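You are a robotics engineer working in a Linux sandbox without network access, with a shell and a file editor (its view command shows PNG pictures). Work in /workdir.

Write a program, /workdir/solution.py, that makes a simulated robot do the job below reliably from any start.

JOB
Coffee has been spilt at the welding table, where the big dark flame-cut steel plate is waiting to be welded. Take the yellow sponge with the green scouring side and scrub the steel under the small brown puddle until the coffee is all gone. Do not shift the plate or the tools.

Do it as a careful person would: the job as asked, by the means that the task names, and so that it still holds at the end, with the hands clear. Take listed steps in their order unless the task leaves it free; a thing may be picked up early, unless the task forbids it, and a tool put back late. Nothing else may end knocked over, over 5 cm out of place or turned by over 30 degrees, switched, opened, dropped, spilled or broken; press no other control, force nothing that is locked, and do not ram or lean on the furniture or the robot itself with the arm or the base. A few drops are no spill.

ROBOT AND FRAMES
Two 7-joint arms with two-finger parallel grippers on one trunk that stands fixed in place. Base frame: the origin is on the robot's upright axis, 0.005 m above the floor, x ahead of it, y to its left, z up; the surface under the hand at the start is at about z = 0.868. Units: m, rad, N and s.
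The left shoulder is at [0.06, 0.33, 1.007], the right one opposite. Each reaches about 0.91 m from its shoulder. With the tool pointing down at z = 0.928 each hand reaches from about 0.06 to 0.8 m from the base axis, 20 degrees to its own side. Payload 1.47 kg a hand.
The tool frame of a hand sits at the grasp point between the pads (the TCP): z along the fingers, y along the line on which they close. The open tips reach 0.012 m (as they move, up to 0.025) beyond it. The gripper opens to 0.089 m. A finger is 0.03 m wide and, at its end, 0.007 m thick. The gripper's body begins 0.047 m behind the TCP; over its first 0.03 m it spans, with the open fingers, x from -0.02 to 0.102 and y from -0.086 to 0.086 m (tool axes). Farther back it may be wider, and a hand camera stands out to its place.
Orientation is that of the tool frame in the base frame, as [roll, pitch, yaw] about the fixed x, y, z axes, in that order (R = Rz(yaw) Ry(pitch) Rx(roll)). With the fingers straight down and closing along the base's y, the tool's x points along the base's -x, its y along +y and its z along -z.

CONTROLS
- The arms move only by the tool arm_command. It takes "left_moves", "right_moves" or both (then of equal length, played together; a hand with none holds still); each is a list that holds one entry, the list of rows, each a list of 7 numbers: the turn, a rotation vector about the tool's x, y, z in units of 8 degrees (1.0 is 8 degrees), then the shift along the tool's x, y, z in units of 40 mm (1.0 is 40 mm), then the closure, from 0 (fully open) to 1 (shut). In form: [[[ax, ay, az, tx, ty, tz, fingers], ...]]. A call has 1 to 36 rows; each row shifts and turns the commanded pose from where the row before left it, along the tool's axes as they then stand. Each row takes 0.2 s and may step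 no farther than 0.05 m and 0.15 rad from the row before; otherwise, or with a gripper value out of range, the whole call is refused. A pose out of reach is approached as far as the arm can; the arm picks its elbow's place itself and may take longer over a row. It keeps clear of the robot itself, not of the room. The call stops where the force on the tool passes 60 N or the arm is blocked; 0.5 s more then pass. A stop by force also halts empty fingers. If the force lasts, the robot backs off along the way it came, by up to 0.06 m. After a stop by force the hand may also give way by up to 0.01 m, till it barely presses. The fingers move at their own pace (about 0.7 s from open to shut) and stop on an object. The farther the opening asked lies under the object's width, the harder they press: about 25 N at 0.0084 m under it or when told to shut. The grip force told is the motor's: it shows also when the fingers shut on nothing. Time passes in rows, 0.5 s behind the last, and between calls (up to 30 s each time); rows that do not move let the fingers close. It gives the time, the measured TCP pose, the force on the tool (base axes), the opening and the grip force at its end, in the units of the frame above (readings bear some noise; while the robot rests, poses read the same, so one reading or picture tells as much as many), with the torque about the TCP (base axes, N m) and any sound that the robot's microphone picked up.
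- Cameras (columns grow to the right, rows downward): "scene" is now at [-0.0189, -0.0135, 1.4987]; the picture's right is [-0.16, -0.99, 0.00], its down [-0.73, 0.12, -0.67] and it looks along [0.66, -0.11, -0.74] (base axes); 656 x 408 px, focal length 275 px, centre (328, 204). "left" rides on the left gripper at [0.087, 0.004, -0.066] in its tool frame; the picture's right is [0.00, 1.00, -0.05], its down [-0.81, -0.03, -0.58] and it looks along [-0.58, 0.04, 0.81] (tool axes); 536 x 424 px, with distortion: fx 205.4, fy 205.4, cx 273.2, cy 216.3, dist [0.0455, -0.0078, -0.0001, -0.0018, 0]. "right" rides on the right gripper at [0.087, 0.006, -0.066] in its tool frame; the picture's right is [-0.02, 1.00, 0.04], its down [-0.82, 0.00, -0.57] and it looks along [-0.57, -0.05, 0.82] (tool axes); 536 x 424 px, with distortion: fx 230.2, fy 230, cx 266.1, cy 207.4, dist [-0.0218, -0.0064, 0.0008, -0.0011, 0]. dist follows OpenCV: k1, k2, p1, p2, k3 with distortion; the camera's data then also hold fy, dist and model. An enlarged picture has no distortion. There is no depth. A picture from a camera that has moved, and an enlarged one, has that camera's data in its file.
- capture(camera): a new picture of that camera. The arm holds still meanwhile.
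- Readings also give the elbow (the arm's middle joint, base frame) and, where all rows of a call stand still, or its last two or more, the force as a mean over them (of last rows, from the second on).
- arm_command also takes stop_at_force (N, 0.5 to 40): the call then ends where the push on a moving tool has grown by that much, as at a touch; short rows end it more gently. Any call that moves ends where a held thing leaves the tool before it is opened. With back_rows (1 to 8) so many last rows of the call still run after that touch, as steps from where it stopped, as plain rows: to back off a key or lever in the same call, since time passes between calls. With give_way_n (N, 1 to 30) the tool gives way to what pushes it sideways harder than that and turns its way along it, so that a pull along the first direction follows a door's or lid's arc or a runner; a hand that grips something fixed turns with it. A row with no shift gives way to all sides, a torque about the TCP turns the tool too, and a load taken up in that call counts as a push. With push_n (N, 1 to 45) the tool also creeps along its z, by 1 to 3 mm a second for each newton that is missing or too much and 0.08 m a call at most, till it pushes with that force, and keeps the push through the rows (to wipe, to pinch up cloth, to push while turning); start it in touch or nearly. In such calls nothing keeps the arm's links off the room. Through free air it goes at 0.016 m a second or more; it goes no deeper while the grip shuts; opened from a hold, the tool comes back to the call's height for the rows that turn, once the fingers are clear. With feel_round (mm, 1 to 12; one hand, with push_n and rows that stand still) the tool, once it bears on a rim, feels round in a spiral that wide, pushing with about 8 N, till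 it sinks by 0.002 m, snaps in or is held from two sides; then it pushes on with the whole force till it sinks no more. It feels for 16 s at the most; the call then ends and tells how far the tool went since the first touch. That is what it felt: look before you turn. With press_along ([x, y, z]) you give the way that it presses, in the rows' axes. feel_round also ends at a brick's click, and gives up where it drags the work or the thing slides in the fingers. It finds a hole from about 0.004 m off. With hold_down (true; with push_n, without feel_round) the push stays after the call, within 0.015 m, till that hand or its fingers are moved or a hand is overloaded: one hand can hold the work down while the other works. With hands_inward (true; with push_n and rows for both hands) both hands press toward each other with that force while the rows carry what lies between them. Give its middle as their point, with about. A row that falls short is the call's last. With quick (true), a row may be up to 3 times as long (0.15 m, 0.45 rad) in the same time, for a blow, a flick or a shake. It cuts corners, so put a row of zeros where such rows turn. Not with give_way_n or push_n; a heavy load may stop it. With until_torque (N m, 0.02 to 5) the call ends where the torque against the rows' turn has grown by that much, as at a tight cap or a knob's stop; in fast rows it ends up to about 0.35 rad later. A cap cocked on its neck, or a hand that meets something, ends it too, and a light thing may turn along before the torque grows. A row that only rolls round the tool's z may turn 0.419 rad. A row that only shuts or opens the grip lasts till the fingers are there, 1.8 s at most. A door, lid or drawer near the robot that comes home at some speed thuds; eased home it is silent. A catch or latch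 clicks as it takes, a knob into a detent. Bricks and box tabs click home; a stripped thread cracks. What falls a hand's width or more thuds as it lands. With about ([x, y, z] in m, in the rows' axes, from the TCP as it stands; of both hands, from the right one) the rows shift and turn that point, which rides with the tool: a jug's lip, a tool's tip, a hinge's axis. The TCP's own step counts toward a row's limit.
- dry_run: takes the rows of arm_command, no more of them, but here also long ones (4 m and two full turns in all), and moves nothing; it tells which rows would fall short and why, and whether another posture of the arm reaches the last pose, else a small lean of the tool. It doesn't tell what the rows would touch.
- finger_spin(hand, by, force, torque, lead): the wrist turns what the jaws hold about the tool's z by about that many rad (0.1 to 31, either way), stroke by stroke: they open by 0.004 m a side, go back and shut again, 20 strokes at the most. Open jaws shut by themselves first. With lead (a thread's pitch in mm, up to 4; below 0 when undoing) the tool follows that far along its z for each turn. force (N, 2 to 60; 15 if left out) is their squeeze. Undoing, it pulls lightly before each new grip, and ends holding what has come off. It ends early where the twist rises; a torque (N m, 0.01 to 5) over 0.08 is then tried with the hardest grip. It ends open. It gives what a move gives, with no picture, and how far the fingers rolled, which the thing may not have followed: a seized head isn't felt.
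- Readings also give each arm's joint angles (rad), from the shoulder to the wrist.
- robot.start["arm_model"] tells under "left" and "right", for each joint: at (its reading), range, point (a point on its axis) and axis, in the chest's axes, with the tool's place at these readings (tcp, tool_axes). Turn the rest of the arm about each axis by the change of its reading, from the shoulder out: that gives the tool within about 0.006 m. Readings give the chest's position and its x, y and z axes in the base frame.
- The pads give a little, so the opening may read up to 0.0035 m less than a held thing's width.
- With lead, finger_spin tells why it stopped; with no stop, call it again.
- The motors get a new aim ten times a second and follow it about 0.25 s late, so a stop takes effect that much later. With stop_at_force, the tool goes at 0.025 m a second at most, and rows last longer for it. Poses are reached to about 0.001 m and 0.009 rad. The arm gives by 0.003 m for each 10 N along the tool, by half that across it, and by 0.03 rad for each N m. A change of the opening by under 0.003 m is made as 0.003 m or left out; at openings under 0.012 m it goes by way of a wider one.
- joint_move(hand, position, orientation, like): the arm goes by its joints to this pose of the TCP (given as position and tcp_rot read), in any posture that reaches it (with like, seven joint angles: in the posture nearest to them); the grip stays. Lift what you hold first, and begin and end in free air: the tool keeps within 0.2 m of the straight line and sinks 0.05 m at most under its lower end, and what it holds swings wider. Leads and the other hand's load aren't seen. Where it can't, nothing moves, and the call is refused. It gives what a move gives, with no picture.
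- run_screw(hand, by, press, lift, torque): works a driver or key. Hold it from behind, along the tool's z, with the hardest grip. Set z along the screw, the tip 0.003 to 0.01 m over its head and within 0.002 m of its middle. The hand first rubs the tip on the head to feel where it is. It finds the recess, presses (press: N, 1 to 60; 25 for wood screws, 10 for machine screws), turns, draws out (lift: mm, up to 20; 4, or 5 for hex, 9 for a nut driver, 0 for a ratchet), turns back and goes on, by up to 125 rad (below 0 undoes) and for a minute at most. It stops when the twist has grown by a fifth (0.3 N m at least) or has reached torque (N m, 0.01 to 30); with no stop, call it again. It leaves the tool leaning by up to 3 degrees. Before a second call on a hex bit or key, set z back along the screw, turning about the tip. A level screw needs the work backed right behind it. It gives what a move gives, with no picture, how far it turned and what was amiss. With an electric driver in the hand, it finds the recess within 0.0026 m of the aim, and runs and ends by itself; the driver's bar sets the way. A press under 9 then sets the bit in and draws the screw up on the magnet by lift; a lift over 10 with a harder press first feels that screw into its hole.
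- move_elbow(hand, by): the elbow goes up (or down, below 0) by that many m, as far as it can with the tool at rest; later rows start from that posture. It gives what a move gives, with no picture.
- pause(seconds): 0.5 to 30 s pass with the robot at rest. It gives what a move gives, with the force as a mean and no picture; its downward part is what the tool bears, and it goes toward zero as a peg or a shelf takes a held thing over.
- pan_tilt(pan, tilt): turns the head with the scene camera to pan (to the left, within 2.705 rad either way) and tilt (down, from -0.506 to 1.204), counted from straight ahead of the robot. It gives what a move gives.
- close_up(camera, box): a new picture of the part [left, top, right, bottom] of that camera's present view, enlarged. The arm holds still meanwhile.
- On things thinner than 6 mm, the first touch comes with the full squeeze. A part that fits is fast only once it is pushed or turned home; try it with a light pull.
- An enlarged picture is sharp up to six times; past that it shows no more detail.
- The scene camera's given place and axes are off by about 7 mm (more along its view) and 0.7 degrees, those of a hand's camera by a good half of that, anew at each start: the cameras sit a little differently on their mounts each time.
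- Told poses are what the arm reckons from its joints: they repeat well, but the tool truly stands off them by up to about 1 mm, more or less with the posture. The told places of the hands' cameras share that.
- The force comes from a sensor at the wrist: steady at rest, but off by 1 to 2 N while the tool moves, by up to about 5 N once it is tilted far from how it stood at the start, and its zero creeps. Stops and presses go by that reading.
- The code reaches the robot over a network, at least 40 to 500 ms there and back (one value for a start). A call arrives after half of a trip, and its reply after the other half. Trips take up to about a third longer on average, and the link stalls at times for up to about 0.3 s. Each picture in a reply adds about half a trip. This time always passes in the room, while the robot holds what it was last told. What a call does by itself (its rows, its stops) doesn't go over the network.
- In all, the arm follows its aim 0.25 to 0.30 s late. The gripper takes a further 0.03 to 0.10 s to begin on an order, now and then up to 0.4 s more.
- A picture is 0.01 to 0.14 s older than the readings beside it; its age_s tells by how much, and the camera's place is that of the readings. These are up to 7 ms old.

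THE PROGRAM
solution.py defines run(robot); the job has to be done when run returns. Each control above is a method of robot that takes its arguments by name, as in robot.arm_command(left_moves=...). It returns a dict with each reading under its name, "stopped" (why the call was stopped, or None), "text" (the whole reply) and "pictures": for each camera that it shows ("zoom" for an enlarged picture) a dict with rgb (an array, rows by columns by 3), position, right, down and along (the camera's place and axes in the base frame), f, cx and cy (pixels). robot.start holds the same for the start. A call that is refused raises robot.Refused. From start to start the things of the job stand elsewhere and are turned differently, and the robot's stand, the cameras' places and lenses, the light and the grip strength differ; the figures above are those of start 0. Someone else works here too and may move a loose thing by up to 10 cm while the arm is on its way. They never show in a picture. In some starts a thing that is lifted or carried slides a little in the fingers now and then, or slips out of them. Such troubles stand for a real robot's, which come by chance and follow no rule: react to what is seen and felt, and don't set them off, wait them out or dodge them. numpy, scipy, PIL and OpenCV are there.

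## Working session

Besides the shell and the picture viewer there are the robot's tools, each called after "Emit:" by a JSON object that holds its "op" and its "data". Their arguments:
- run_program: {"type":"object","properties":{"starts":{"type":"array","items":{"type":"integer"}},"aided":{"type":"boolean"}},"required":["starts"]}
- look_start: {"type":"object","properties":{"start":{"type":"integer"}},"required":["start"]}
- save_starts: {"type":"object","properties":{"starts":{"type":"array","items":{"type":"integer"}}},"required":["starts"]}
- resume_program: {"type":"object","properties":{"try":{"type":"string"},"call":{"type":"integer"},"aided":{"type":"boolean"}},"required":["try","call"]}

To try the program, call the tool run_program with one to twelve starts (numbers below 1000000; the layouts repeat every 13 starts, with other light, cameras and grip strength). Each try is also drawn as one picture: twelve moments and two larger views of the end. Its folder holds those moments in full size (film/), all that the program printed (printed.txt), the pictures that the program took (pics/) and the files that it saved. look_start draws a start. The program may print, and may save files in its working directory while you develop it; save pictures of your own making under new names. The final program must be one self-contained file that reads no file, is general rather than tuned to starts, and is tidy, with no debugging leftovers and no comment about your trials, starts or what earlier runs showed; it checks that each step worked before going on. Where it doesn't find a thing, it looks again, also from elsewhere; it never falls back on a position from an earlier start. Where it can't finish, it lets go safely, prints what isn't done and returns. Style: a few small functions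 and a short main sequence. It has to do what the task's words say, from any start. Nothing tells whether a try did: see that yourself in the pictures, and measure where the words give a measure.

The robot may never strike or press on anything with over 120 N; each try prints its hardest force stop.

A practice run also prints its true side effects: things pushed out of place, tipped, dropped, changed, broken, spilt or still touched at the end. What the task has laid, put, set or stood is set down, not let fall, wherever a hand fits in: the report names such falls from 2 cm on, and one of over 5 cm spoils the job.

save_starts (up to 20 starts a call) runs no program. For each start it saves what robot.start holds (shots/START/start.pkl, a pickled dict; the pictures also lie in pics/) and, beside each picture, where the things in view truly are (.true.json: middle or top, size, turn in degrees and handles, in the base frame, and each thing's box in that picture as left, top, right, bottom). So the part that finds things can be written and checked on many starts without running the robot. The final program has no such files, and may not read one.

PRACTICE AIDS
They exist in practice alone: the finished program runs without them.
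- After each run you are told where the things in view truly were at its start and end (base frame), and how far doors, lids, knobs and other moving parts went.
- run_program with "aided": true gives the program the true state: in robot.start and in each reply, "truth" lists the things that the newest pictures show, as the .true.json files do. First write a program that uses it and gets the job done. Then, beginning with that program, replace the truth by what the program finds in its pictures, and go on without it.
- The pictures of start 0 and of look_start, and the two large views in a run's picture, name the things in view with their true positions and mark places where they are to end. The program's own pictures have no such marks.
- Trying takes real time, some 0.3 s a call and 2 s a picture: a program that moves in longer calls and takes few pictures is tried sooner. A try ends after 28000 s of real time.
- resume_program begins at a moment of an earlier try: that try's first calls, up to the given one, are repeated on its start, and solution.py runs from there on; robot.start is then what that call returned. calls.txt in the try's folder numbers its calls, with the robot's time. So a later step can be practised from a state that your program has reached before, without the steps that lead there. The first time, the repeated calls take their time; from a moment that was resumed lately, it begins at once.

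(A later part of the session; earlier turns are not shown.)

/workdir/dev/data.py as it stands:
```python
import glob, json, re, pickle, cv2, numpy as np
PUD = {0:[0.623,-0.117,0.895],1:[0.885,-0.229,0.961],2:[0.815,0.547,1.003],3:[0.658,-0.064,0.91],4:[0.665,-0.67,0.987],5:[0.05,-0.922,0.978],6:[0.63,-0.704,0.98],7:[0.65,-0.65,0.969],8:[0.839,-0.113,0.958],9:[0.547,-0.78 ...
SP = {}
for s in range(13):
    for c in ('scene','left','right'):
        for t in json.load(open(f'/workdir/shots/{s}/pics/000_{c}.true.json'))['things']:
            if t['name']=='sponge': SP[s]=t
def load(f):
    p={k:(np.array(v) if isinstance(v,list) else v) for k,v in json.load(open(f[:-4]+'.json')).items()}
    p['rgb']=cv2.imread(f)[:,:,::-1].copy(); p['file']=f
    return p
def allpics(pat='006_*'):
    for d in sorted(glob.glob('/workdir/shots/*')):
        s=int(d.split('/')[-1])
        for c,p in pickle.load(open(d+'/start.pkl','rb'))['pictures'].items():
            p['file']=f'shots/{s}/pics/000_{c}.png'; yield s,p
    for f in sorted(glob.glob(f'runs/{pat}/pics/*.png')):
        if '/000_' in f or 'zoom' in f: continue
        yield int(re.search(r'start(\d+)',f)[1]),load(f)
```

View /workdir/runs/017_start50/film.png

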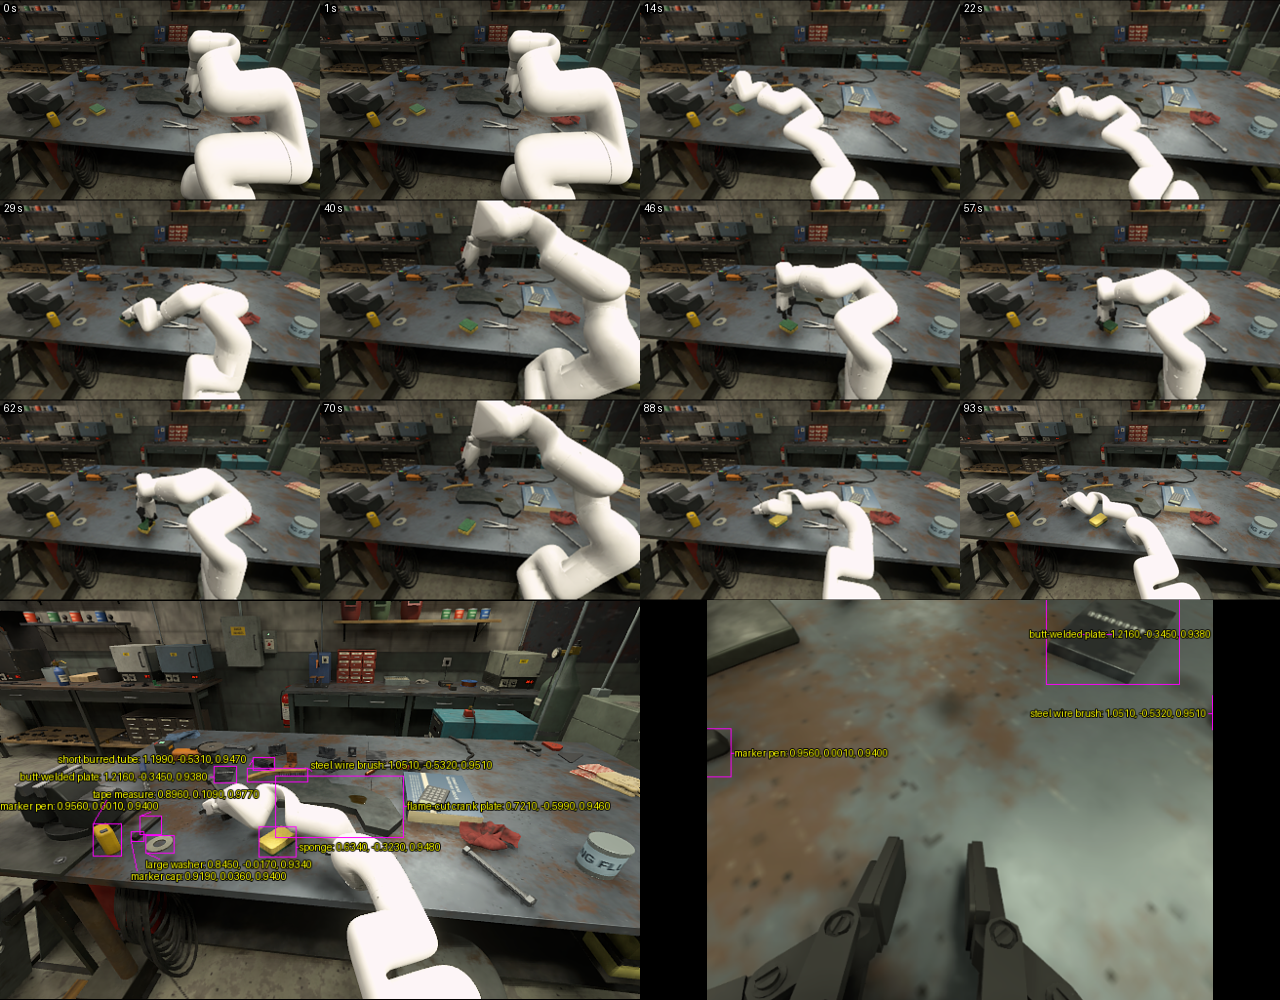

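```bash
cd /workdir && sed -n 1,340p dev/main.py
```

```text
"""Scrub the coffee off the steel plate with the sponge, and put the sponge back.

A hand's pose is a point, a heading (the way its camera side faces) and a lean (how far the
fingers swing from straight down toward the heading). Leaning lengthens the reach.
"""
from collections import namedtuple
from contextlib import suppress
from itertools import combinations, islice, product

import cv2
import numpy as np
from numpy.linalg import norm
from scipy.spatial.transform import Rotation

UP = np.array([0.0, 0.0, 1.0])
OPEN = 0.089           # widest opening of the jaws
ARM_SPAN = 0.635       # shoulder to wrist, with the elbow still a little bent
ARM_FOLDED = 0.22      # shoulder to wrist, with the elbow nearly shut
HAND_LENGTH = 0.247    # wrist to TCP, along the tool
WRIST_OFFSET = 0.076   # wrist to TCP, across the tool
LEANS = np.linspace(0, 1, 11)
HIGH = 1.30            # height at which a hand passes over everything on a table
SQUEEZE = 0.6          # opening that holds the sponge, as a part of its width
BITE = 0.023           # how far the fingertips reach down the sponge's sides
CARRY = 0.053          # height of the carrying TCP over the plate
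SCRUB_FORCE = 6.0

# top: the middle of the upper face. face: "green", "yellow" or "edge" (then green is right of yaw).
Sponge = namedtuple("Sponge", "top yaw length width face")
Puddle = namedtuple("Puddle", "middle outline")


class Trouble(Exception):
    """A step did not work."""


# ---------------------------------------------------------------- geometry

def flat(heading):
    return np.array([np.cos(heading), np.sin(heading), 0.0])


def left_of(heading):
    return flat(heading + np.pi / 2)


def nearest_angle(angle, to, period=2 * np.pi):
    return to + (angle - to + period / 2) % period - period / 2


def at_height(point, z):
    return np.r_[point[:2], z]


def tool_axes(heading, lean):
    return Rotation.from_euler("xyz", [np.pi, -lean, heading])


def lens(pic):
    matrix = [[pic["f"], 0, pic["cx"]], [0, pic.get("fy", pic["f"]), pic["cy"]], [0, 0, 1]]
    return np.array(matrix, float), np.array(pic.get("dist", np.zeros(5)), float)


def camera_axes(pic):
    return np.array([pic["right"], pic["down"], pic["along"]], float)


def to_pixels(pic, points):
    local = (np.reshape(points, (-1, 3)) - pic["position"]) @ camera_axes(pic).T
    return cv2.projectPoints(local, np.zeros(3), np.zeros(3), *lens(pic))[0][:, 0]


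def to_rays(pic, pixels):
    plain = cv2.undistortPoints(np.array(pixels, float).reshape(-1, 1, 2), *lens(pic))[:, 0]
    rays = np.c_[plain, np.ones(len(plain))] @ camera_axes(pic)
    return rays / norm(rays, axis=1, keepdims=True)


def to_level(pic, pixels, z):
    """Where the pixels' rays meet the level plane at height z."""
    rays = to_rays(pic, pixels)
    return pic["position"] + rays * (z - pic["position"][2]) / np.minimum(rays[:, 2:], -1e-3)


def crossing(rays):
    """The point nearest to the rays (origin, direction)."""
    across = [np.eye(3) - np.outer(way, way) for _, way in rays]
    pull = sum(matrix @ origin for matrix, (origin, _) in zip(across, rays))
    return np.linalg.lstsq(sum(across), pull, rcond=None)[0]


def rays_through(point, rays, miss=0.025):
    return [(origin, way) for origin, way in rays if norm(np.cross(point - origin, way)) < miss]


def on_a_table(point):
    return 0.7 < point[2] < 1.12


def grown(points, margin):
    ring = [margin * flat(angle) for angle in np.arange(8) * np.pi / 4]
    return (np.reshape(points, (-1, 1, 3)) + ring).reshape(-1, 3)


def area_mask(pic, points):
    """The pixels within the convex hull of the points."""
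    hull = cv2.convexHull(to_pixels(pic, points).round().astype(np.int32))
    return cv2.fillConvexPoly(np.zeros(pic["rgb"].shape[:2], np.uint8), hull, 1) > 0


def apart(sponge, other):
    return norm((sponge.top - other.top)[:2])


def corners(sponge):
    along, across = sponge.length * flat(sponge.yaw), sponge.width * left_of(sponge.yaw)
    return np.array([sponge.top + a * along + b * across for a, b in product((-0.5, 0.5), repeat=2)])


# ---------------------------------------------------------------- seeing

def tints(pic):
    """Log red/green and green/blue, counted from the picture's own grey, and log brightness."""
    red, green, blue = cv2.split(np.log(cv2.GaussianBlur(np.float32(pic["rgb"]), (0, 0), 0.8) + 6))
    tint = np.dstack([red - green, green - blue])
    return np.dstack([tint - np.median(tint[green >= np.median(green)], axis=0), green])


def blobs(mask, least):
    _, labels, stats, _ = cv2.connectedComponentsWithStats(np.uint8(mask))
    return (labels == label for label in np.flatnonzero(stats[:, 4] >= least) if label)


def hull_of(blob):
    return cv2.convexHull(cv2.findNonZero(np.uint8(blob)))[:, 0]


def coffee_in(pic):
    """Pixel outlines of even, dark brown patches on grey. Rust and copper are mottled and redder."""
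    tint, found = tints(pic), []
    red, yellow, _ = cv2.split(tint)
    for blob in blobs((red + yellow > 0.45) & (red > 0.08) & (yellow > 0.2), 10):
        away = cv2.distanceTransform(np.uint8(~blob), cv2.DIST_L2, 3)
        ring = tint[(away > 2) & (away < 4 + 0.3 * np.sqrt(blob.sum()))]
        redder, yellower, brighter = np.median(tint[blob], axis=0) - np.median(ring, axis=0)
        grey = np.percentile(norm(ring[:, :2], axis=1), 70) < 0.2
        even = np.ptp(np.percentile(tint[blob, 2], [25, 75])) < 0.43
        if grey and even and brighter < -0.55 and redder > 0.14 and yellower > 0.72 * redder:
            found.append(hull_of(blob))
    return found


def puddle_in(pic):
    """The pixel outline of the largest puddle, joined up where glints cut it, or None."""
    hulls = coffee_in(pic)
    if not hulls:
        return None
    main = max(hulls, key=cv2.contourArea)
    parts = [hull for hull in hulls if cv2.contourArea(hull) >= 0.05 * cv2.contourArea(main)
             and norm(hull.mean(axis=0) - main.mean(axis=0)) <= np.ptp(main, axis=0).max()]
    return cv2.convexHull(np.vstack(parts))[:, 0]


def sponge_from(pic, blob, green, z):
    """The sponge that the blob shows, or None if its size or shape is not a sponge's."""
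    outline = np.float32(to_level(pic, hull_of(blob), z)[:, :2])
    middle, sides, angle = cv2.minAreaRect(outline)
    top, yaw = at_height(middle, z), np.radians(angle + 90 * (sides[0] < sides[1]))
    width, length = sorted(sides)
    share = green.sum() / blob.sum()
    face = "green" if share > 0.8 else "edge" if share > 0.08 else "yellow"
    fits = {"green": width > 0.5 * length,
            "edge": 0.022 < width < 0.6 * length,
            "yellow": 0.053 < width < 0.85 * length and cv2.contourArea(outline) > 0.85 * width * length}
    solid = blob.sum() > 0.8 * cv2.contourArea(hull_of(blob))
    if not (fits[face] and solid and 0.06 < length < 0.14 and norm(middle) < 1.3):
        return None
    if face == "edge" and (to_level(pic, hull_of(green).mean(axis=0), z)[0] - top) @ left_of(yaw) > 0:
        yaw += np.pi
    return Sponge(top, yaw, length, width, face)


def sponge_in(pic, z, overturned=False):
    """The sponge, taking its top to be at height z. It has to show green, unless it is overturned."""
    red, yellow, _ = cv2.split(tints(pic))
    scourer = (yellow - red > 0.42) & (red < -0.15) & (yellow > 0.1)
    foam = (yellow > 0.5) & (abs(red) < 0.4 * yellow)
    for mask in (scourer, scourer | foam):
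        for blob in blobs(cv2.morphologyEx(np.uint8(mask), cv2.MORPH_CLOSE, np.ones((3, 3))), 40):
            sponge = sponge_from(pic, blob, scourer & blob, z)
            if sponge and (overturned or sponge.face != "yellow"):
                return sponge
    return None


def coffee_left(pic, puddle):
    """Points round any brown film in the puddle's place and round any drops near it."""
    tint = cv2.GaussianBlur(tints(pic), (0, 0), 2)
    place = area_mask(pic, grown(puddle.outline, 0.012))
    steel = area_mask(pic, grown(puddle.outline, 0.024)) & ~place
    red, yellow, _ = cv2.split(tint - np.median(tint[steel], axis=0))
    films = map(hull_of, blobs(place & (red + yellow > 0.14) & (yellow > 0.07), 12))
    return [point for hull in (*films, *coffee_in(pic)) for point in to_level(pic, hull, puddle.middle[2])
            if norm(point - puddle.middle) < 0.1]


def clutter(pic, sponge, shift):
    """The length of sharp edges (things, the table's rim) that the sponge would slide across."""
    edges = cv2.Canny(np.uint8(np.clip(60 * (tints(pic)[..., 2] - 1.5), 0, 255)), 30, 65) > 0
    top, foot = corners(sponge), corners(sponge) - sponge.width / 2 * UP
    way = area_mask(pic, grown([*foot, *(foot + shift)], 0.02))
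    way &= ~area_mask(pic, grown([*foot, *top], 0.012))
    return (edges & way).sum() * norm(sponge.top - pic["position"]) / pic["f"]


# ---------------------------------------------------------------- moving

class Arm:
    """One arm with its hand and camera. Only one arm at a time works low over the table."""

    def __init__(self, robot, hand):
        self.robot, self.hand, self.reply = robot, hand, robot.start
        self.shoulder = np.add(robot.start["chest position"], robot.start["arm_model"][hand]["point"][0])
        self.side = np.sign(self.shoulder[1])
        self.closure, self.heading, self.lean, self.unloaded = 0.0, 0.0, 0.0, 0.0
        self.role, self.other = "idle", None

    def read(self, name):
        return np.array(self.reply[f"{self.hand}_{name}"])

    def bearing(self, point):
        return np.arctan2(*(point - self.shoulder)[1::-1])

    def distance(self, point):
        return norm((point - self.shoulder)[:2])

    def stretch(self, point, heading, lean):
        """How far the wrist is from the shoulder in that pose."""
        along = np.sin(lean) * flat(heading) - np.cos(lean) * UP
        span = point - HAND_LENGTH * along - self.shoulder
        return np.hypot(span @ along, norm(np.cross(span, along)) - WRIST_OFFSET)

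    def reaches(self, point, heading, lean):
        """Whether the hand can work at the point and lift off it."""
        return all(ARM_FOLDED < self.stretch(point + lift * UP, heading, lean) < ARM_SPAN
                   for lift in (0.0, 0.07))

    def drawn_in(self, point, heading, lean):
        """The point, moved toward the shoulder as far as is needed to reach it."""
        while self.stretch(point, heading, lean) > ARM_SPAN and self.distance(point) > 0.3:
            point = point - 0.003 * flat(self.bearing(point))
        return point

    def is_low(self):
        return self.role == "working" and self.read("position")[2] < HIGH - 0.02

    def holds(self):
        return self.closure > 0 and self.read("gripper_force") > 2.5

    def presses(self):
        return self.read("ft_force")[2] - self.unloaded > 2.0

    def picture(self):
        return self.robot.capture(camera=self.hand)["pictures"][self.hand]

    def play(self, rows, **options):
        """Play the rows; return why they were stopped, or None."""
        for first in range(0, len(rows), 36):
            moves = [[[*map(float, row), self.closure] for row in rows[first:first + 36]]]
            self.reply = self.robot.arm_command(**{f"{self.hand}_moves": moves}, **options)
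            if self.reply["stopped"]:
                break
        return self.reply["stopped"]

    def rows(self, points, heading, lean, step):
        """Rows through the points, none longer than step; the hand turns on the way to the first."""
        point, angles = self.read("position"), self.read("tcp_rot")
        axes = Rotation.from_euler("xyz", angles)
        last, rows = np.r_[point, nearest_angle(angles[2], self.heading), -angles[1]], []
        for goal in (np.r_[target, heading, lean] for target in points):
            count = int(max(norm((goal - last)[:3]) / step, norm((goal - last)[3:]) / 0.13)) + 1
            for pose in np.linspace(last, goal, count + 1)[1:]:
                turn = (axes.inv() * tool_axes(*pose[3:])).as_rotvec(degrees=True)
                rows.append(np.r_[turn / 8, axes.inv().apply(pose[:3] - point) / 0.04])
                point, axes = pose[:3], tool_axes(*pose[3:])
            last = goal
        self.heading, self.lean = heading, lean
        return rows

    def move(self, points, heading=None, lean=None, step=0.03, **options):
        heading, lean = self.heading if heading is None else heading, self.lean if lean is None else lean
        points = np.reshape(points, (-1, 3))
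        stopped = self.play(self.rows(points, heading, lean, step), **options)
        if stopped or norm(self.read("position") - points[-1]) > 0.025:
            raise Trouble(stopped or f"the {self.hand} hand fell short")

    def lower_to(self, z, force=2.0):
        """Go straight down to z, or until something is touched; tell whether it was."""
        self.unloaded = np.clip(self.read("ft_force")[2], -4, 4)
        rows = self.rows([at_height(self.read("position"), z)], self.heading, self.lean, 0.004)
        return bool(self.play(rows, stop_at_force=force))

    def rub(self, points, force, step):
        """Go through the points at the present height, pressing down."""
        here = self.read("position")
        path = [here] * 3 + [self.drawn_in(at_height(point, here[2]), self.heading, self.lean) for point in points]
        down = tool_axes(self.heading, self.lean).inv().apply(-UP)
        self.move(path, step=step, push_n=float(max(1, force + self.unloaded)), press_along=down.tolist())

    def jaws(self, opening):
        self.closure = float(1 - opening / OPEN)
        self.play(np.zeros((3, 6)))

    def swing(self, bearing, lean=0.75):
        """Go round the shoulder to a high lookout on that bearing, elbow up."""
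        start = self.bearing(self.read("position"))
        bearing = self.side * np.clip(self.side * bearing, -0.35, 1.9)
        for angle in np.linspace(start, bearing, int(abs(bearing - start) / 1.2) + 2)[1:]:
            self.reply = self.robot.joint_move(
                hand=self.hand, position=(at_height(self.shoulder, HIGH) + 0.47 * flat(angle)).tolist(),
                orientation=[np.pi, -lean, float(angle)],
                like=[float(-self.side * angle), -0.4, 0.0, 1.8, 0.0, 1.75 - lean, 0.0])
        self.heading, self.lean, self.role = bearing, lean, "idle"

    def hover(self, point, heading, lean):
        """Go to the pose, or as near as the arm reaches, with the other arm out of the way."""
        if self.other.role != "parked":
            self.other.retreat()
            self.other.swing(1.1 * self.other.side)
        if self.role != "working":
            self.swing(self.bearing(point))
        self.role, self.other.role = "working", "parked"
        self.move(self.drawn_in(point, heading, lean), heading, lean, step=0.04)

    def stand_over(self, point, aside=0.0):
        """Hover high, with the point in the camera's view."""
        heading, distance = self.bearing(point), self.distance(point)
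        over = self.shoulder + max(distance - 0.08, 0.3) * flat(heading) + aside * left_of(heading)
        self.hover(at_height(over, HIGH), heading, np.interp(distance, [0.3, 0.7], [0.15, 0.75]))
```

```bash
cd /workdir && sed -n 340,670p dev/main.py; echo ------; cat dev/prelude.py; echo -----; cat dev/wrap.py; echo ----; cat dev/layout.py; cat ed.py
```

```text
    def retreat(self):
        if self.is_low():
            self.stand_over(self.read("position"))

    def inspect(self, point, aside=0.0):
        """An enlarged picture of the point's surroundings from above."""
        self.stand_over(point, aside)
        pic = self.picture()
        box = np.clip(to_pixels(pic, grown(point, 0.14)), 0, pic["rgb"].shape[1::-1])
        box = [int(edge) for edge in (*box.min(axis=0), *box.max(axis=0))]
        return self.robot.close_up(camera=self.hand, box=box)["pictures"]["zoom"]


def nearer(arms, point):
    return min(arms, key=lambda arm: arm.distance(point))


# ---------------------------------------------------------------- finding

def survey(robot, arms):
    """Yield new pictures: first from where the cameras are, then from ever more lookouts."""
    ahead = robot.start["head pan, tilt"][0]
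    yield from (arm.picture() for arm in arms)
    yield robot.capture(camera="scene")["pictures"]["scene"]
    for turn, lean in ((0, 0.75), (0.6, 0.75), (-0.6, 0.75), (0, 0.3), (1.3, 0.5), (-1.3, 0.5)):
        robot.pan_tilt(pan=float(np.clip(ahead + turn, -2.5, 2.5)), tilt=0.85)
        for arm in sorted(arms, key=lambda arm: (arm.role != "working", -arm.side * ahead)):
            arm.retreat()
            arm.swing(ahead + turn, lean)
            yield arm.picture()
            yield robot.capture(camera="scene")["pictures"]["scene"]


def likely_spots(rays):
    """Points at table height where rays from different places meet, the best supported first."""
    spots = [crossing(pair) for pair in combinations(rays, 2) if pair[0][1] @ pair[1][1] < 0.97]
    groups = sorted((rays_through(spot, rays) for spot in spots), key=len, reverse=True)
    spots = [crossing(group) for group in groups if len(group) > 1]
    return [spot for spot in spots if on_a_table(spot)]


def ray_to(pic, hull):
    moments = cv2.moments(hull)
    return pic["position"], to_rays(pic, np.array([moments["m10"], moments["m01"]]) / max(moments["m00"], 1))[0]


def measure_puddle(arm, spot):
    """The puddle at the spot, placed by two views from different sides, or None if it is no puddle."""
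    pics = (arm.inspect(spot, aside * arm.side) for aside in (0.11, -0.11, 0.0))
    views = list(islice(((pic, hull) for pic in pics if (hull := puddle_in(pic)) is not None), 2))
    if len(views) < 2:
        return None
    rays = [ray_to(*view) for view in views]
    middle = crossing(rays)
    outline = np.vstack([to_level(*view, middle[2]) for view in views])
    width = min(cv2.minAreaRect(np.float32(outline[:, :2]))[1])
    if len(rays_through(middle, rays, 0.006)) < 2 or not 0.03 < width < 0.15 or not on_a_table(middle):
        return None
    return Puddle(middle, outline)


def find_puddle(robot, arms):
    rays, visited = [], []
    for pic in survey(robot, arms):
        rays += [ray_to(pic, hull) for hull in coffee_in(pic)]
        for spot in likely_spots(rays):
            arm = nearer(arms, spot)
            if 0.2 < arm.distance(spot) < 1.0 and all(norm(spot - old) > 0.03 for old in visited):
                visited.append(spot)
                puddle = measure_puddle(arm, spot)
                if puddle:
                    return puddle
    raise Trouble("no puddle of coffee was found within reach")


def measure_sponge(arms, sponge, puddle, overturned):
    """The glimpsed sponge as seen from right above, or None if it is not there."""
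    for _ in range(3):
        if sponge is None:
            break
        aim, arm = sponge, nearer(arms, puddle.middle)
        if arm.distance(aim.top) > 0.8:
            arm = nearer(arms, aim.top)
        sponge = sponge_in(arm.inspect(aim.top), aim.top[2], overturned)
        if sponge and apart(sponge, aim) < 0.05:
            return sponge
    return None


def find_sponge(robot, arms, puddle):
    """Look for the green side first. Until it is felt, the top is taken as level with the plate's."""
    for overturned in (False, True):
        for pic in survey(robot, arms):
            sponge = measure_sponge(arms, sponge_in(pic, puddle.middle[2], overturned), puddle, overturned)
            if sponge:
                return sponge
    raise Trouble("the sponge was not found")


# ---------------------------------------------------------------- planning

def scrub_path(puddle, heading):
    """Close strokes over the whole puddle, first along the heading and then across it."""
    path = []
    for way in (heading, heading + np.pi / 2):
        axes = np.array([flat(way), left_of(way)])
        spread = (puddle.outline - puddle.middle) @ axes.T
        (back, right), (front, left) = spread.min(axis=0), spread.max(axis=0)
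        for lane in np.linspace(right, left, int((left - right) / 0.015) + 2):
            path += [puddle.middle + [end, lane] @ axes for end in (back, front)]
    return path + [puddle.middle]


def grasp_heading(arm, sponge):
    return nearest_angle(sponge.yaw, arm.bearing(sponge.top), np.pi)


def plan_grasp(arms, places, puddle):
    """The arm and the least lean that serve the sponge's places and the puddle alike, or None."""
    near = nearer(arms, puddle.middle)
    for lean, arm in product(LEANS, (near, near.other)):
        edge, heading = max(puddle.outline, key=arm.distance), arm.bearing(puddle.middle)
        scrubs = arm.reaches(edge, heading, lean) or (arm is near and lean == LEANS[-1])
        if scrubs and all(arm.reaches(place.top, grasp_heading(arm, place), lean) for place in places):
            return arm, lean
    return None


def plan_slide(arms, sponge, puddle):
    """The next stop, over bare table, on the shortest way to a place where the sponge can be gripped."""
    arm = nearer(arms, sponge.top)
    arm.stand_over(sponge.top - 0.15 * flat(arm.bearing(sponge.top)))
    pic, options = arm.picture(), []
    seen = sponge_in(pic, sponge.top[2]) or sponge
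    for way in map(flat, np.arange(16) * np.pi / 8):
        for length in np.arange(0.04, 0.5, 0.02):
            ends = [sponge._replace(top=sponge.top + far * way) for far in (length - 0.025, length)]
            if plan_grasp(arms, ends, puddle):
                shift = min(length, 0.15) * way
                options.append((clutter(pic, seen, shift), length, sponge.top + shift))
                break
    options = [option for option in options if option[0] < 0.08]
    if not options:
        raise Trouble("there is no clear way to bring the sponge within reach")
    return min(options, key=lambda option: 5 * option[0] + option[1])[2]


# ---------------------------------------------------------------- handling

def touch_top(arm, sponge, heading, lean):
    """Rest the half-shut fingertips on the sponge; return the height of its top."""
    arm.hover(sponge.top + 0.12 * UP, heading, lean)
    arm.jaws(0.5 * sponge.width)
    arm.hover(sponge.top + 0.08 * UP, heading, lean)
    if not arm.lower_to(sponge.top[2] + 0.005):
        raise Trouble("the sponge was not felt where it was seen")
    return arm.read("position")[2] - 0.023 * np.cos(lean) - 0.015 * np.sin(lean)


def back_off(arm):
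    here = arm.read("position")
    way = [here + 0.035 * UP, here + 0.08 * UP - 0.05 * np.sin(arm.lean) * flat(arm.heading)]
    arm.play(arm.rows(way, arm.heading, arm.lean, step=0.03))


def slide(arms, sponge, stops):
    """Draw the sponge over the table with the fingertips."""
    way = [sponge.top, *stops]
    arm = min(arms, key=lambda arm: max(map(arm.distance, way)))
    far = max(way, key=arm.distance)
    heading = arm.bearing(far)
    if arm.distance(far) > 0.93:
        raise Trouble("the sponge is out of reach")
    lean = next((lean for lean in LEANS if arm.reaches(far, heading, lean)), 1.1)
    touch_top(arm, sponge, heading, lean)
    arm.rub(np.add(stops, arm.read("position") - sponge.top), force=4.0, step=0.008)
    back_off(arm)
    arm.jaws(OPEN)


def take(arm, sponge, lean):
    """Feel the sponge's height, look once more, and grip it by its long sides.

    Return where it lay, or None if the fingers found no room beside it.
    """
    top = touch_top(arm, sponge, grasp_heading(arm, sponge), lean)
    depth = arm.read("position")[2] - BITE
    back_off(arm)
    arm.jaws(OPEN)
    seen = sponge_in(arm.picture(), top, sponge.face == "yellow")
    if seen is None or apart(seen, sponge) > 0.025 or abs(np.sin(seen.yaw - sponge.yaw)) > 0.3:
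        raise Trouble("the sponge has moved")
    arm.move(at_height(seen.top, depth + BITE + 0.01), nearest_angle(seen.yaw, arm.heading, np.pi))
    if arm.lower_to(depth, force=3.0) and arm.read("position")[2] > depth + 0.006:
        back_off(arm)
        return None
    arm.jaws(SQUEEZE * seen.width)
    if not arm.holds():
        raise Trouble("the fingers shut on nothing")
    return seen


def carry(arm, point, heading, height):
    """Carry the sponge low over the table and the plate, and lower it at the point until it rests."""
    arm.move(at_height(arm.read("position"), height), step=0.02)
    arm.move(arm.drawn_in(at_height(point, height), heading, arm.lean), heading)
    rests = arm.holds() and arm.lower_to(point[2] - 0.02)
    if not arm.holds():
        raise Trouble("the sponge has slipped out")
    if not rests:
        raise Trouble("nothing was felt under the sponge")


def scrub(arm, puddle):
    path = scrub_path(puddle, arm.heading)
    for strokes in (path, path[::-1]):
        arm.rub(strokes, SCRUB_FORCE, step=0.02)
        if not arm.holds() or not arm.presses():
            raise Trouble("the sponge did not stay pressed on the steel")


def let_go(arm):
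    arm.jaws(OPEN)
    back_off(arm)
    arm.retreat()


# ---------------------------------------------------------------- the job

def fetch(robot, arms, puddle, trail):
    """Grip the sponge with a hand that reaches the puddle. The trail lists the places it has left."""
    cramped = False
    for _ in range(7):
        sponge = find_sponge(robot, arms, puddle)
        plans = (plan_grasp(arms, [sponge, place], puddle) for place in [*trail, sponge])
        arm, lean = next(filter(None, plans), (None, None))
        if sponge.face == "edge" and trail and trail[0].face == "green":
            slide(arms, sponge, [sponge.top + 0.5 * sponge.length * left_of(sponge.yaw)])   # lays it flat
        elif cramped or arm is None:
            slide(arms, sponge, [plan_slide(arms, sponge, puddle)])
            trail.append(sponge)
            cramped = False
        elif place := take(arm, sponge, lean):
            trail.append(place)
            return arm
        else:
            cramped = True
    raise Trouble("the sponge could not be gripped")


def wipe(robot, arms, puddle, trail):
    """Fetch the sponge, scrub, and lay the sponge down as far back on its trail as the hand reaches."""
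    arm = fetch(robot, arms, puddle, trail)
    height = max(puddle.middle[2], trail[-1].top[2]) + CARRY
    carry(arm, puddle.middle, arm.bearing(puddle.middle), height)
    scrub(arm, puddle)
    for index, place in enumerate(trail):
        if arm.reaches(place.top, grasp_heading(arm, place), arm.lean):
            del trail[index + 1:]
    carry(arm, trail[-1].top, grasp_heading(arm, trail[-1]), height)
    let_go(arm)


def check(robot, arms, puddle):
    return coffee_left(nearer(arms, puddle.middle).inspect(puddle.middle), puddle)


def clean(robot, arms, puddle, trail):
    """Wipe the puddle, and then whatever is left of it, until the steel looks clean."""
    dirt = puddle
    for _ in range(4):
        persist(8, wipe, robot, arms, dirt, trail)
        left = persist(2, check, robot, arms, puddle)
        if not left:
            return
        dirt = Puddle(puddle.middle, np.vstack([left, grown(puddle.middle, 0.02)]))
    raise Trouble("some coffee is left")


def tidy(robot, arms, puddle, trail):
    """Draw the sponge back along its trail, unless it already lies where it was found."""
    for _ in range(3):
        sponge = find_sponge(robot, arms, puddle)
        if sponge.face != trail[0].face:
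            raise Trouble("it lies on another face")
        if apart(sponge, trail[0]) < 0.025:
            return
        slide(arms, sponge, [place.top for place in reversed(trail)])
        del trail[1:]
    raise Trouble("it did not follow the fingertips")


def stand_clear(robot, arms):
    """Set down whatever a hand holds where it is, and lift the open hands off the table."""
    for arm in filter(Arm.is_low, arms):
        with suppress(Trouble, robot.Refused):
            if arm.holds() and not arm.presses():
                arm.lower_to(arm.read("position")[2] - 0.1)
            let_go(arm)


def persist(tries, step, robot, arms, *facts):
    """Do the step; after a mishap, stand clear and begin it anew."""
    for left in reversed(range(tries)):
        try:
            return step(robot, arms, *facts)
        except (Trouble, robot.Refused) as mishap:
            stand_clear(robot, arms)
            if not left:
                raise Trouble(mishap) from mishap
            print("Trying again:", mishap)


def run(robot):
    left, right = arms = Arm(robot, "left"), Arm(robot, "right")
    left.other, right.other = right, left
    trail, undone = [], "the steel is not seen to be clean"
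    try:
        puddle = persist(2, find_puddle, robot, arms)
        clean(robot, arms, puddle, trail)
        undone = "the coffee is gone, but the sponge is not back as it lay"
        persist(2, tidy, robot, arms, puddle, trail)
        print("Done: the coffee is gone and the sponge is back in its place.")
    except Trouble as trouble:
        print(f"Not done: {undone} ({trouble}).")
------

_PL={2:(.734,.624),4:(.729,-.587),5:(.144,-.915),6:(.683,-.623),7:(.716,-.569),8:(.832,-.019),9:(.614,-.705),11:(.721,-.599),1:(.886,-.132),0:(.61,-.03),3:(.659,.025),10:(.554,-.093),12:(.579,-.079)}
_YW={2:-141,4:137,5:91,6:142,7:141,8:177,9:135,11:139,1:175,0:-176,3:175,10:179,12:-178}
_TG={0:(-.32,.39,88),1:(-.33,.42,-88),2:(-.345,.18,88),3:(-.35,.33,50),4:(-.1,.45,88),5:(-.33,.05,-88),6:(-.1,.44,60),7:(-.34,.06,88),8:(-.12,.42,-85),9:(-.34,.08,-60),10:(-.2,.36,-50),11:(-.1,.42,-70),12:(-.22,.34,45)}
_run2 = run
def run(robot):
    L = _layout(robot); t = [t for t in robot.start['truth'] if t['name'] == 'sponge'][0]
    l, r = arms = Arm(robot, 'left'), Arm(robot, 'right'); l.other, r.other = r, l
    a = np.radians(_YW[L] - 180); O = np.r_[_PL[L], t['top_z'] - 0.004]
    at = lambda x, y: O + x * flat(a) + y * left_of(a)
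    pud = Puddle(at(0, -0.09), None); x, y, dy = _TG[L]; T = at(x, y)
    yaw = nearer(arms, pud.middle).bearing(T) + np.radians(dy)
    s = find_sponge(robot, arms, pud)
    M = min((at(-.29, y) for y in np.arange(.08, .3, .02)), key=lambda m: abs(nearer(arms, m).distance(m) - 0.48))
    slide(arms, s, [M]); s = find_sponge(robot, arms, pud); arm = nearer(arms, M)
    s = take(arm, s, 0.0)
    carry(arm, s.top, nearest_angle(yaw, arm.bearing(s.top), np.pi), s.top[2] + 0.02); let_go(arm)
    slide(arms, find_sponge(robot, arms, pud), [T]); stand_clear(robot, arms)
    for arm in arms: arm.swing(0.0, 0.3)
    rep = robot.pan_tilt(pan=robot.start['head pan, tilt'][0], tilt=0.85)
    class R:
        start = {**robot.start, **rep}
        def __getattr__(s, n): return getattr(robot, n)
    _log.append(f'< TARGET {T.round(3)} {np.degrees(yaw):.0f}')
    _run2(R())
-----


# ---- development logging
import time as _time
_log = []
def _fmt(v):
    if isinstance(v, Arm): return v.hand
    if isinstance(v, Puddle): return f'Puddle({v.middle.round(3)} size {np.ptp(v.outline, axis=0).round(3)})'
    if isinstance(v, Sponge): return f'Sponge({v.top.round(4)} yaw {np.degrees(v.yaw):.0f} {v.length:.3f}x{v.width:.3f} {v.face})'
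    if isinstance(v, dict): return 'pic'
    if isinstance(v, np.ndarray): return str(v.round(4)) if v.size < 8 else 'arr'
    if isinstance(v, (tuple, list)): return '(' + ','.join(map(_fmt, v)) + ')' if len(v) < 5 else 'list'
    if isinstance(v, float): return f'{v:.4g}'
    return str(v)[:24]
def _trace(name):
    f = globals()[name]
    def g(*a, **k):
        _log.append(f'> {name} ' + ' '.join(map(_fmt, a)))
        r = f(*a, **k)
        _log.append(f'< {name} = {_fmt(r)}')
        return r
    globals()[name] = g
for _n in 'find_puddle find_sponge plan_slide touch_top slide take scrub let_go carry stand_clear coffee_left measure_puddle shifted'.split():
    if _n in globals(): _trace(_n)
class _Spy:
    def __init__(s, r): s.r, s.start, s.Refused, s.n = r, r.start, r.Refused, 0
    def __getattr__(s, name):
        def call(**k):
            s.n += 1
            try: r = getattr(s.r, name)(**k)
            except s.Refused as e:
                _log.append(f'  {s.n} {name} REFUSED {e}'); raise
            h = k.get('hand') or ('left' if 'left_moves' in k else 'right' if 'right_moves' in k else None)
            o = {a: round(b, 1) for a, b in k.items() if a in ('push_n', 'stop_at_force')}
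            if h: _log.append(f"  {s.n} {name[:5]} {h[0]} t={r['t']} p={r[h+'_position']} r={r[h+'_tcp_rot'][1:]} F={r[h+'_ft_force']} T={r[h+'_wrist_torque']} w={r[h+'_width']} g={r[h+'_gripper_force']} q={[round(v, 2) for v in r[h+'_joint angles']]} {o or ''} {(r['stopped'] or '')[:110]} {[(a, b) for a, b in r.items() if 'sound' in a or 'short' in a or 'heard' in a] or ''}")
            else: _log.append(f"  {s.n} {name} {k.get('camera', '')} " + ' '.join(str({a: b for a, b in t.items() if a != 'name'}) for t in r.get('truth') or [] if t['name'] == 'sponge'))
            if h and 'truth' in s.start and r[h+'_gripper_force'] > 2.5:
                s.n += 1; c = s.r.capture(camera=h); R = Rotation.from_euler('z', r[h+'_tcp_rot'][2]).inv()
                for t in c['truth']:
                    if t['name'] == 'sponge': _log.append(f"      inhand {(R.apply(np.array(t['centre']) - r[h+'_position'])*1000).round()} top {1000*(t['top_z']-t['centre'][2]):.0f}")
            for t in r.get('truth') or []:
                if 'crank' in t['name'] and (t['centre'], t['yaw']) != s.__dict__.get('plate'):
                    s.plate = t['centre'], t['yaw']; _log.append(f'< PLATE {s.plate}')
            return r
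        return call
_run = run
def run(robot):
    try: _run(_Spy(robot))
    finally: open('log.txt', 'w').write('\n'.join(_log) + f'\ncpu {_time.process_time():.1f}\n')
----

_SPXY = [(.248,.078),(.748,.253),(.353,.669),(.445,.106),(.64,-.281),(.487,-.818),(.689,-.157),(.813,-.098),(.517,.141),(.811,-.326),(.233,.057),(.9,-.139),(.344,-.044)]
def _layout(robot):
    c = [t for t in robot.start['truth'] if t['name'] == 'sponge'][0]['centre']
    return int(np.argmin(norm(np.array(_SPXY) - c[:2], axis=1)))
def edit(pairs, path='/workdir/dev/main.py'):
    s = open(path).read()
    for p in pairs:
        if len(p) == 2:
            assert s.count(p[0]) == 1, (s.count(p[0]), p[0]); s = s.replace(*p)
        else:
            a, b, new = p
            assert s.count(a) == 1, (s.count(a), a)
            i = s.index(a); j = s.index(b, i + len(a)) if b else len(s)
            s = s[:i] + new + s[j:]
    open(path, 'w').write(s)
```

```bash
cd /workdir && ls runs/017_start50 runs/017_start50/pics | head -80; cat runs/017_start50/calls.txt | tail -30; cat runs/017_start50/printed.txt | tail -20; cat lg.sh; cat sumlog.py; cat ba.py
```

```text
runs/017_start50:
calls.txt
film
film.png
pics
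printed.txt
solution.py

runs/017_start50/pics:
000_left.json
000_left.png
000_right.json
000_right.png
000_scene.json
000_scene.png
001_left.json
001_left.png
002_right.json
002_right.png
003_scene.json
003_scene.png
008_right.json
008_right.png
009_zoom.json
009_zoom.png
022_left.json
022_left.png
023_right.json
023_right.png
025_right.json
025_right.png
026_zoom.json
026_zoom.png
036_right.json
036_right.png
049_left.json
049_left.png
050_right.json
050_right.png
052_right.json
052_right.png
053_zoom.json
053_zoom.png
19 39.9 s arm_command
20 40.2 s capture
21 40.5 s close_up
22 42.6 s arm_command
23 44.6 s arm_command
24 45.5 s arm_command
25 49.3 s arm_command
26 50.8 s arm_command
27 52.6 s arm_command
28 52.8 s capture
29 54.2 s arm_command
30 56.8 s arm_command
31 58.5 s arm_command
32 59.5 s arm_command
33 62.4 s arm_command
34 64.1 s arm_command
35 65.8 s arm_command
36 67.4 s arm_command
37 69.9 s arm_command
38 70.1 s capture
39 70.4 s capture
40 71.4 s arm_command
41 71.6 s capture
42 71.8 s close_up
43 73.9 s arm_command
44 75.6 s arm_command
45 76.7 s arm_command
46 80.5 s arm_command
47 88.5 s arm_command
48 92.4 s arm_command
Traceback (most recent call last):
  File "solution.py", line 738, in run
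    slide(arms, find_sponge(robot, arms, pud), [T]); stand_clear(robot, arms)
    ~~~~~^^^^^^^^^^^^^^^^^^^^^^^^^^^^^^^^^^^^^^^^^^
  File "solution.py", line 685, in g
    r = f(*a, **k)
  File "solution.py", line 516, in slide
    arm.rub(np.add(stops, arm.read("position") - sponge.top), force=4.0, step=0.008)
    ~~~~~~~^^^^^^^^^^^^^^^^^^^^^^^^^^^^^^^^^^^^^^^^^^^^^^^^^^^^^^^^^^^^^^^^^^^^^^^^^
  File "solution.py", line 308, in rub
    self.move(path, step=step, push_n=float(max(1, force + self.unloaded)), press_along=down.tolist())
    ~~~~~~~~~^^^^^^^^^^^^^^^^^^^^^^^^^^^^^^^^^^^^^^^^^^^^^^^^^^^^^^^^^^^^^^^^^^^^^^^^^^^^^^^^^^^^^^^^^
  File "solution.py", line 295, in move
    raise Trouble(stopped or f"the {self.hand} hand fell short")
<run_path>.Trouble: the right hand fell short
#!/bin/bash
# lg.sh run from to : compact log
grep -v 'clutter' runs/$1/log.txt | sed -E "s/ q=\[[^]]*\]//; s/ T=\[[^]]*\]//; s/'corners'.*//; s/stopped in row ([0-9]+) \((left|right) hand\): /row\1 /; s/the force on the tool changed.*/touch/; s/stop_at_force/saf/; s/; the commanded.*//" | grep -v ' capture [a-z]* *$' | sed -n "$2,$3p"
import sys,re,glob,numpy as np
for d in sorted(glob.glob(f'runs/{sys.argv[1]}_*'),key=lambda d:int(d.split('start')[1])):
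    L=open(d+'/log.txt').read()
    ih=np.array([[float(x) for x in m.split()] for m in re.findall(r'inhand \[([^\]]*)\]',L)])
    sp=[m for m in re.findall(r"capture \w+ \{'centre': (\[[^\]]*\])",L)]
    u=[s for i,s in enumerate(sp) if i==0 or np.abs(np.subtract(eval(s),eval(sp[i-1]))).max()>0.008]
    w=[float(a) for a,b in re.findall(r' w=([\d.]+) g=([\d.]+)',L) if float(b)>2.5]; g=[float(b) for a,b in re.findall(r' w=([\d.]+) g=([\d.]+)',L) if float(b)>2.5]
    print(d[5:], 'inhand ptp',np.ptp(ih,axis=0) if len(ih) else None,'g',(min(g),max(g)) if g else None,'plate',len(re.findall('PLATE',L)),' '.join(u), re.findall(r'< find_puddle = Puddle\((\[[^\]]*\])',L), re.findall(r'< coffee_left = (.*)',L))
# before/after crops of the puddle's place for every start of a run
import sys; sys.path.insert(0,'dev')
from data import *
from main import *
cols=[]
for d in sorted(glob.glob(f'runs/{sys.argv[1]}_*'),key=lambda d:int(d.split('start')[1])):
    s=int(d.split('start')[1]); P=np.array(PUD[s%13]); ims=[]
    for f in sorted(glob.glob(d+'/pics/*zoom.png')):
        p=load(f); px=to_pixels(p,P)[0]; H,W=p['rgb'].shape[:2]
        if not(0.2*W<px[0]<0.8*W and 0.15*H<px[1]<0.85*H): continue
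        S=int(0.15*p['f']/norm(P-p['position']))
        im=cv2.resize(cv2.getRectSubPix(p['rgb'][:,:,::-1].copy(),(S,S),tuple(map(float,px))),(230,230))
        im=np.uint8(np.clip(im*(120/np.median(im)),0,255))
        cv2.putText(im,f'{s} {f[-12:-9]}',(3,14),0,0.5,(0,255,255),1); ims.append(im)
    if ims: cols.append(np.vstack([ims[0],ims[-1]]))
while len(cols)%6: cols.append(cols[0]*0)
cv2.imwrite('m.png',np.vstack([np.hstack(cols[i:i+6]) for i in range(0,len(cols),6)]))
```

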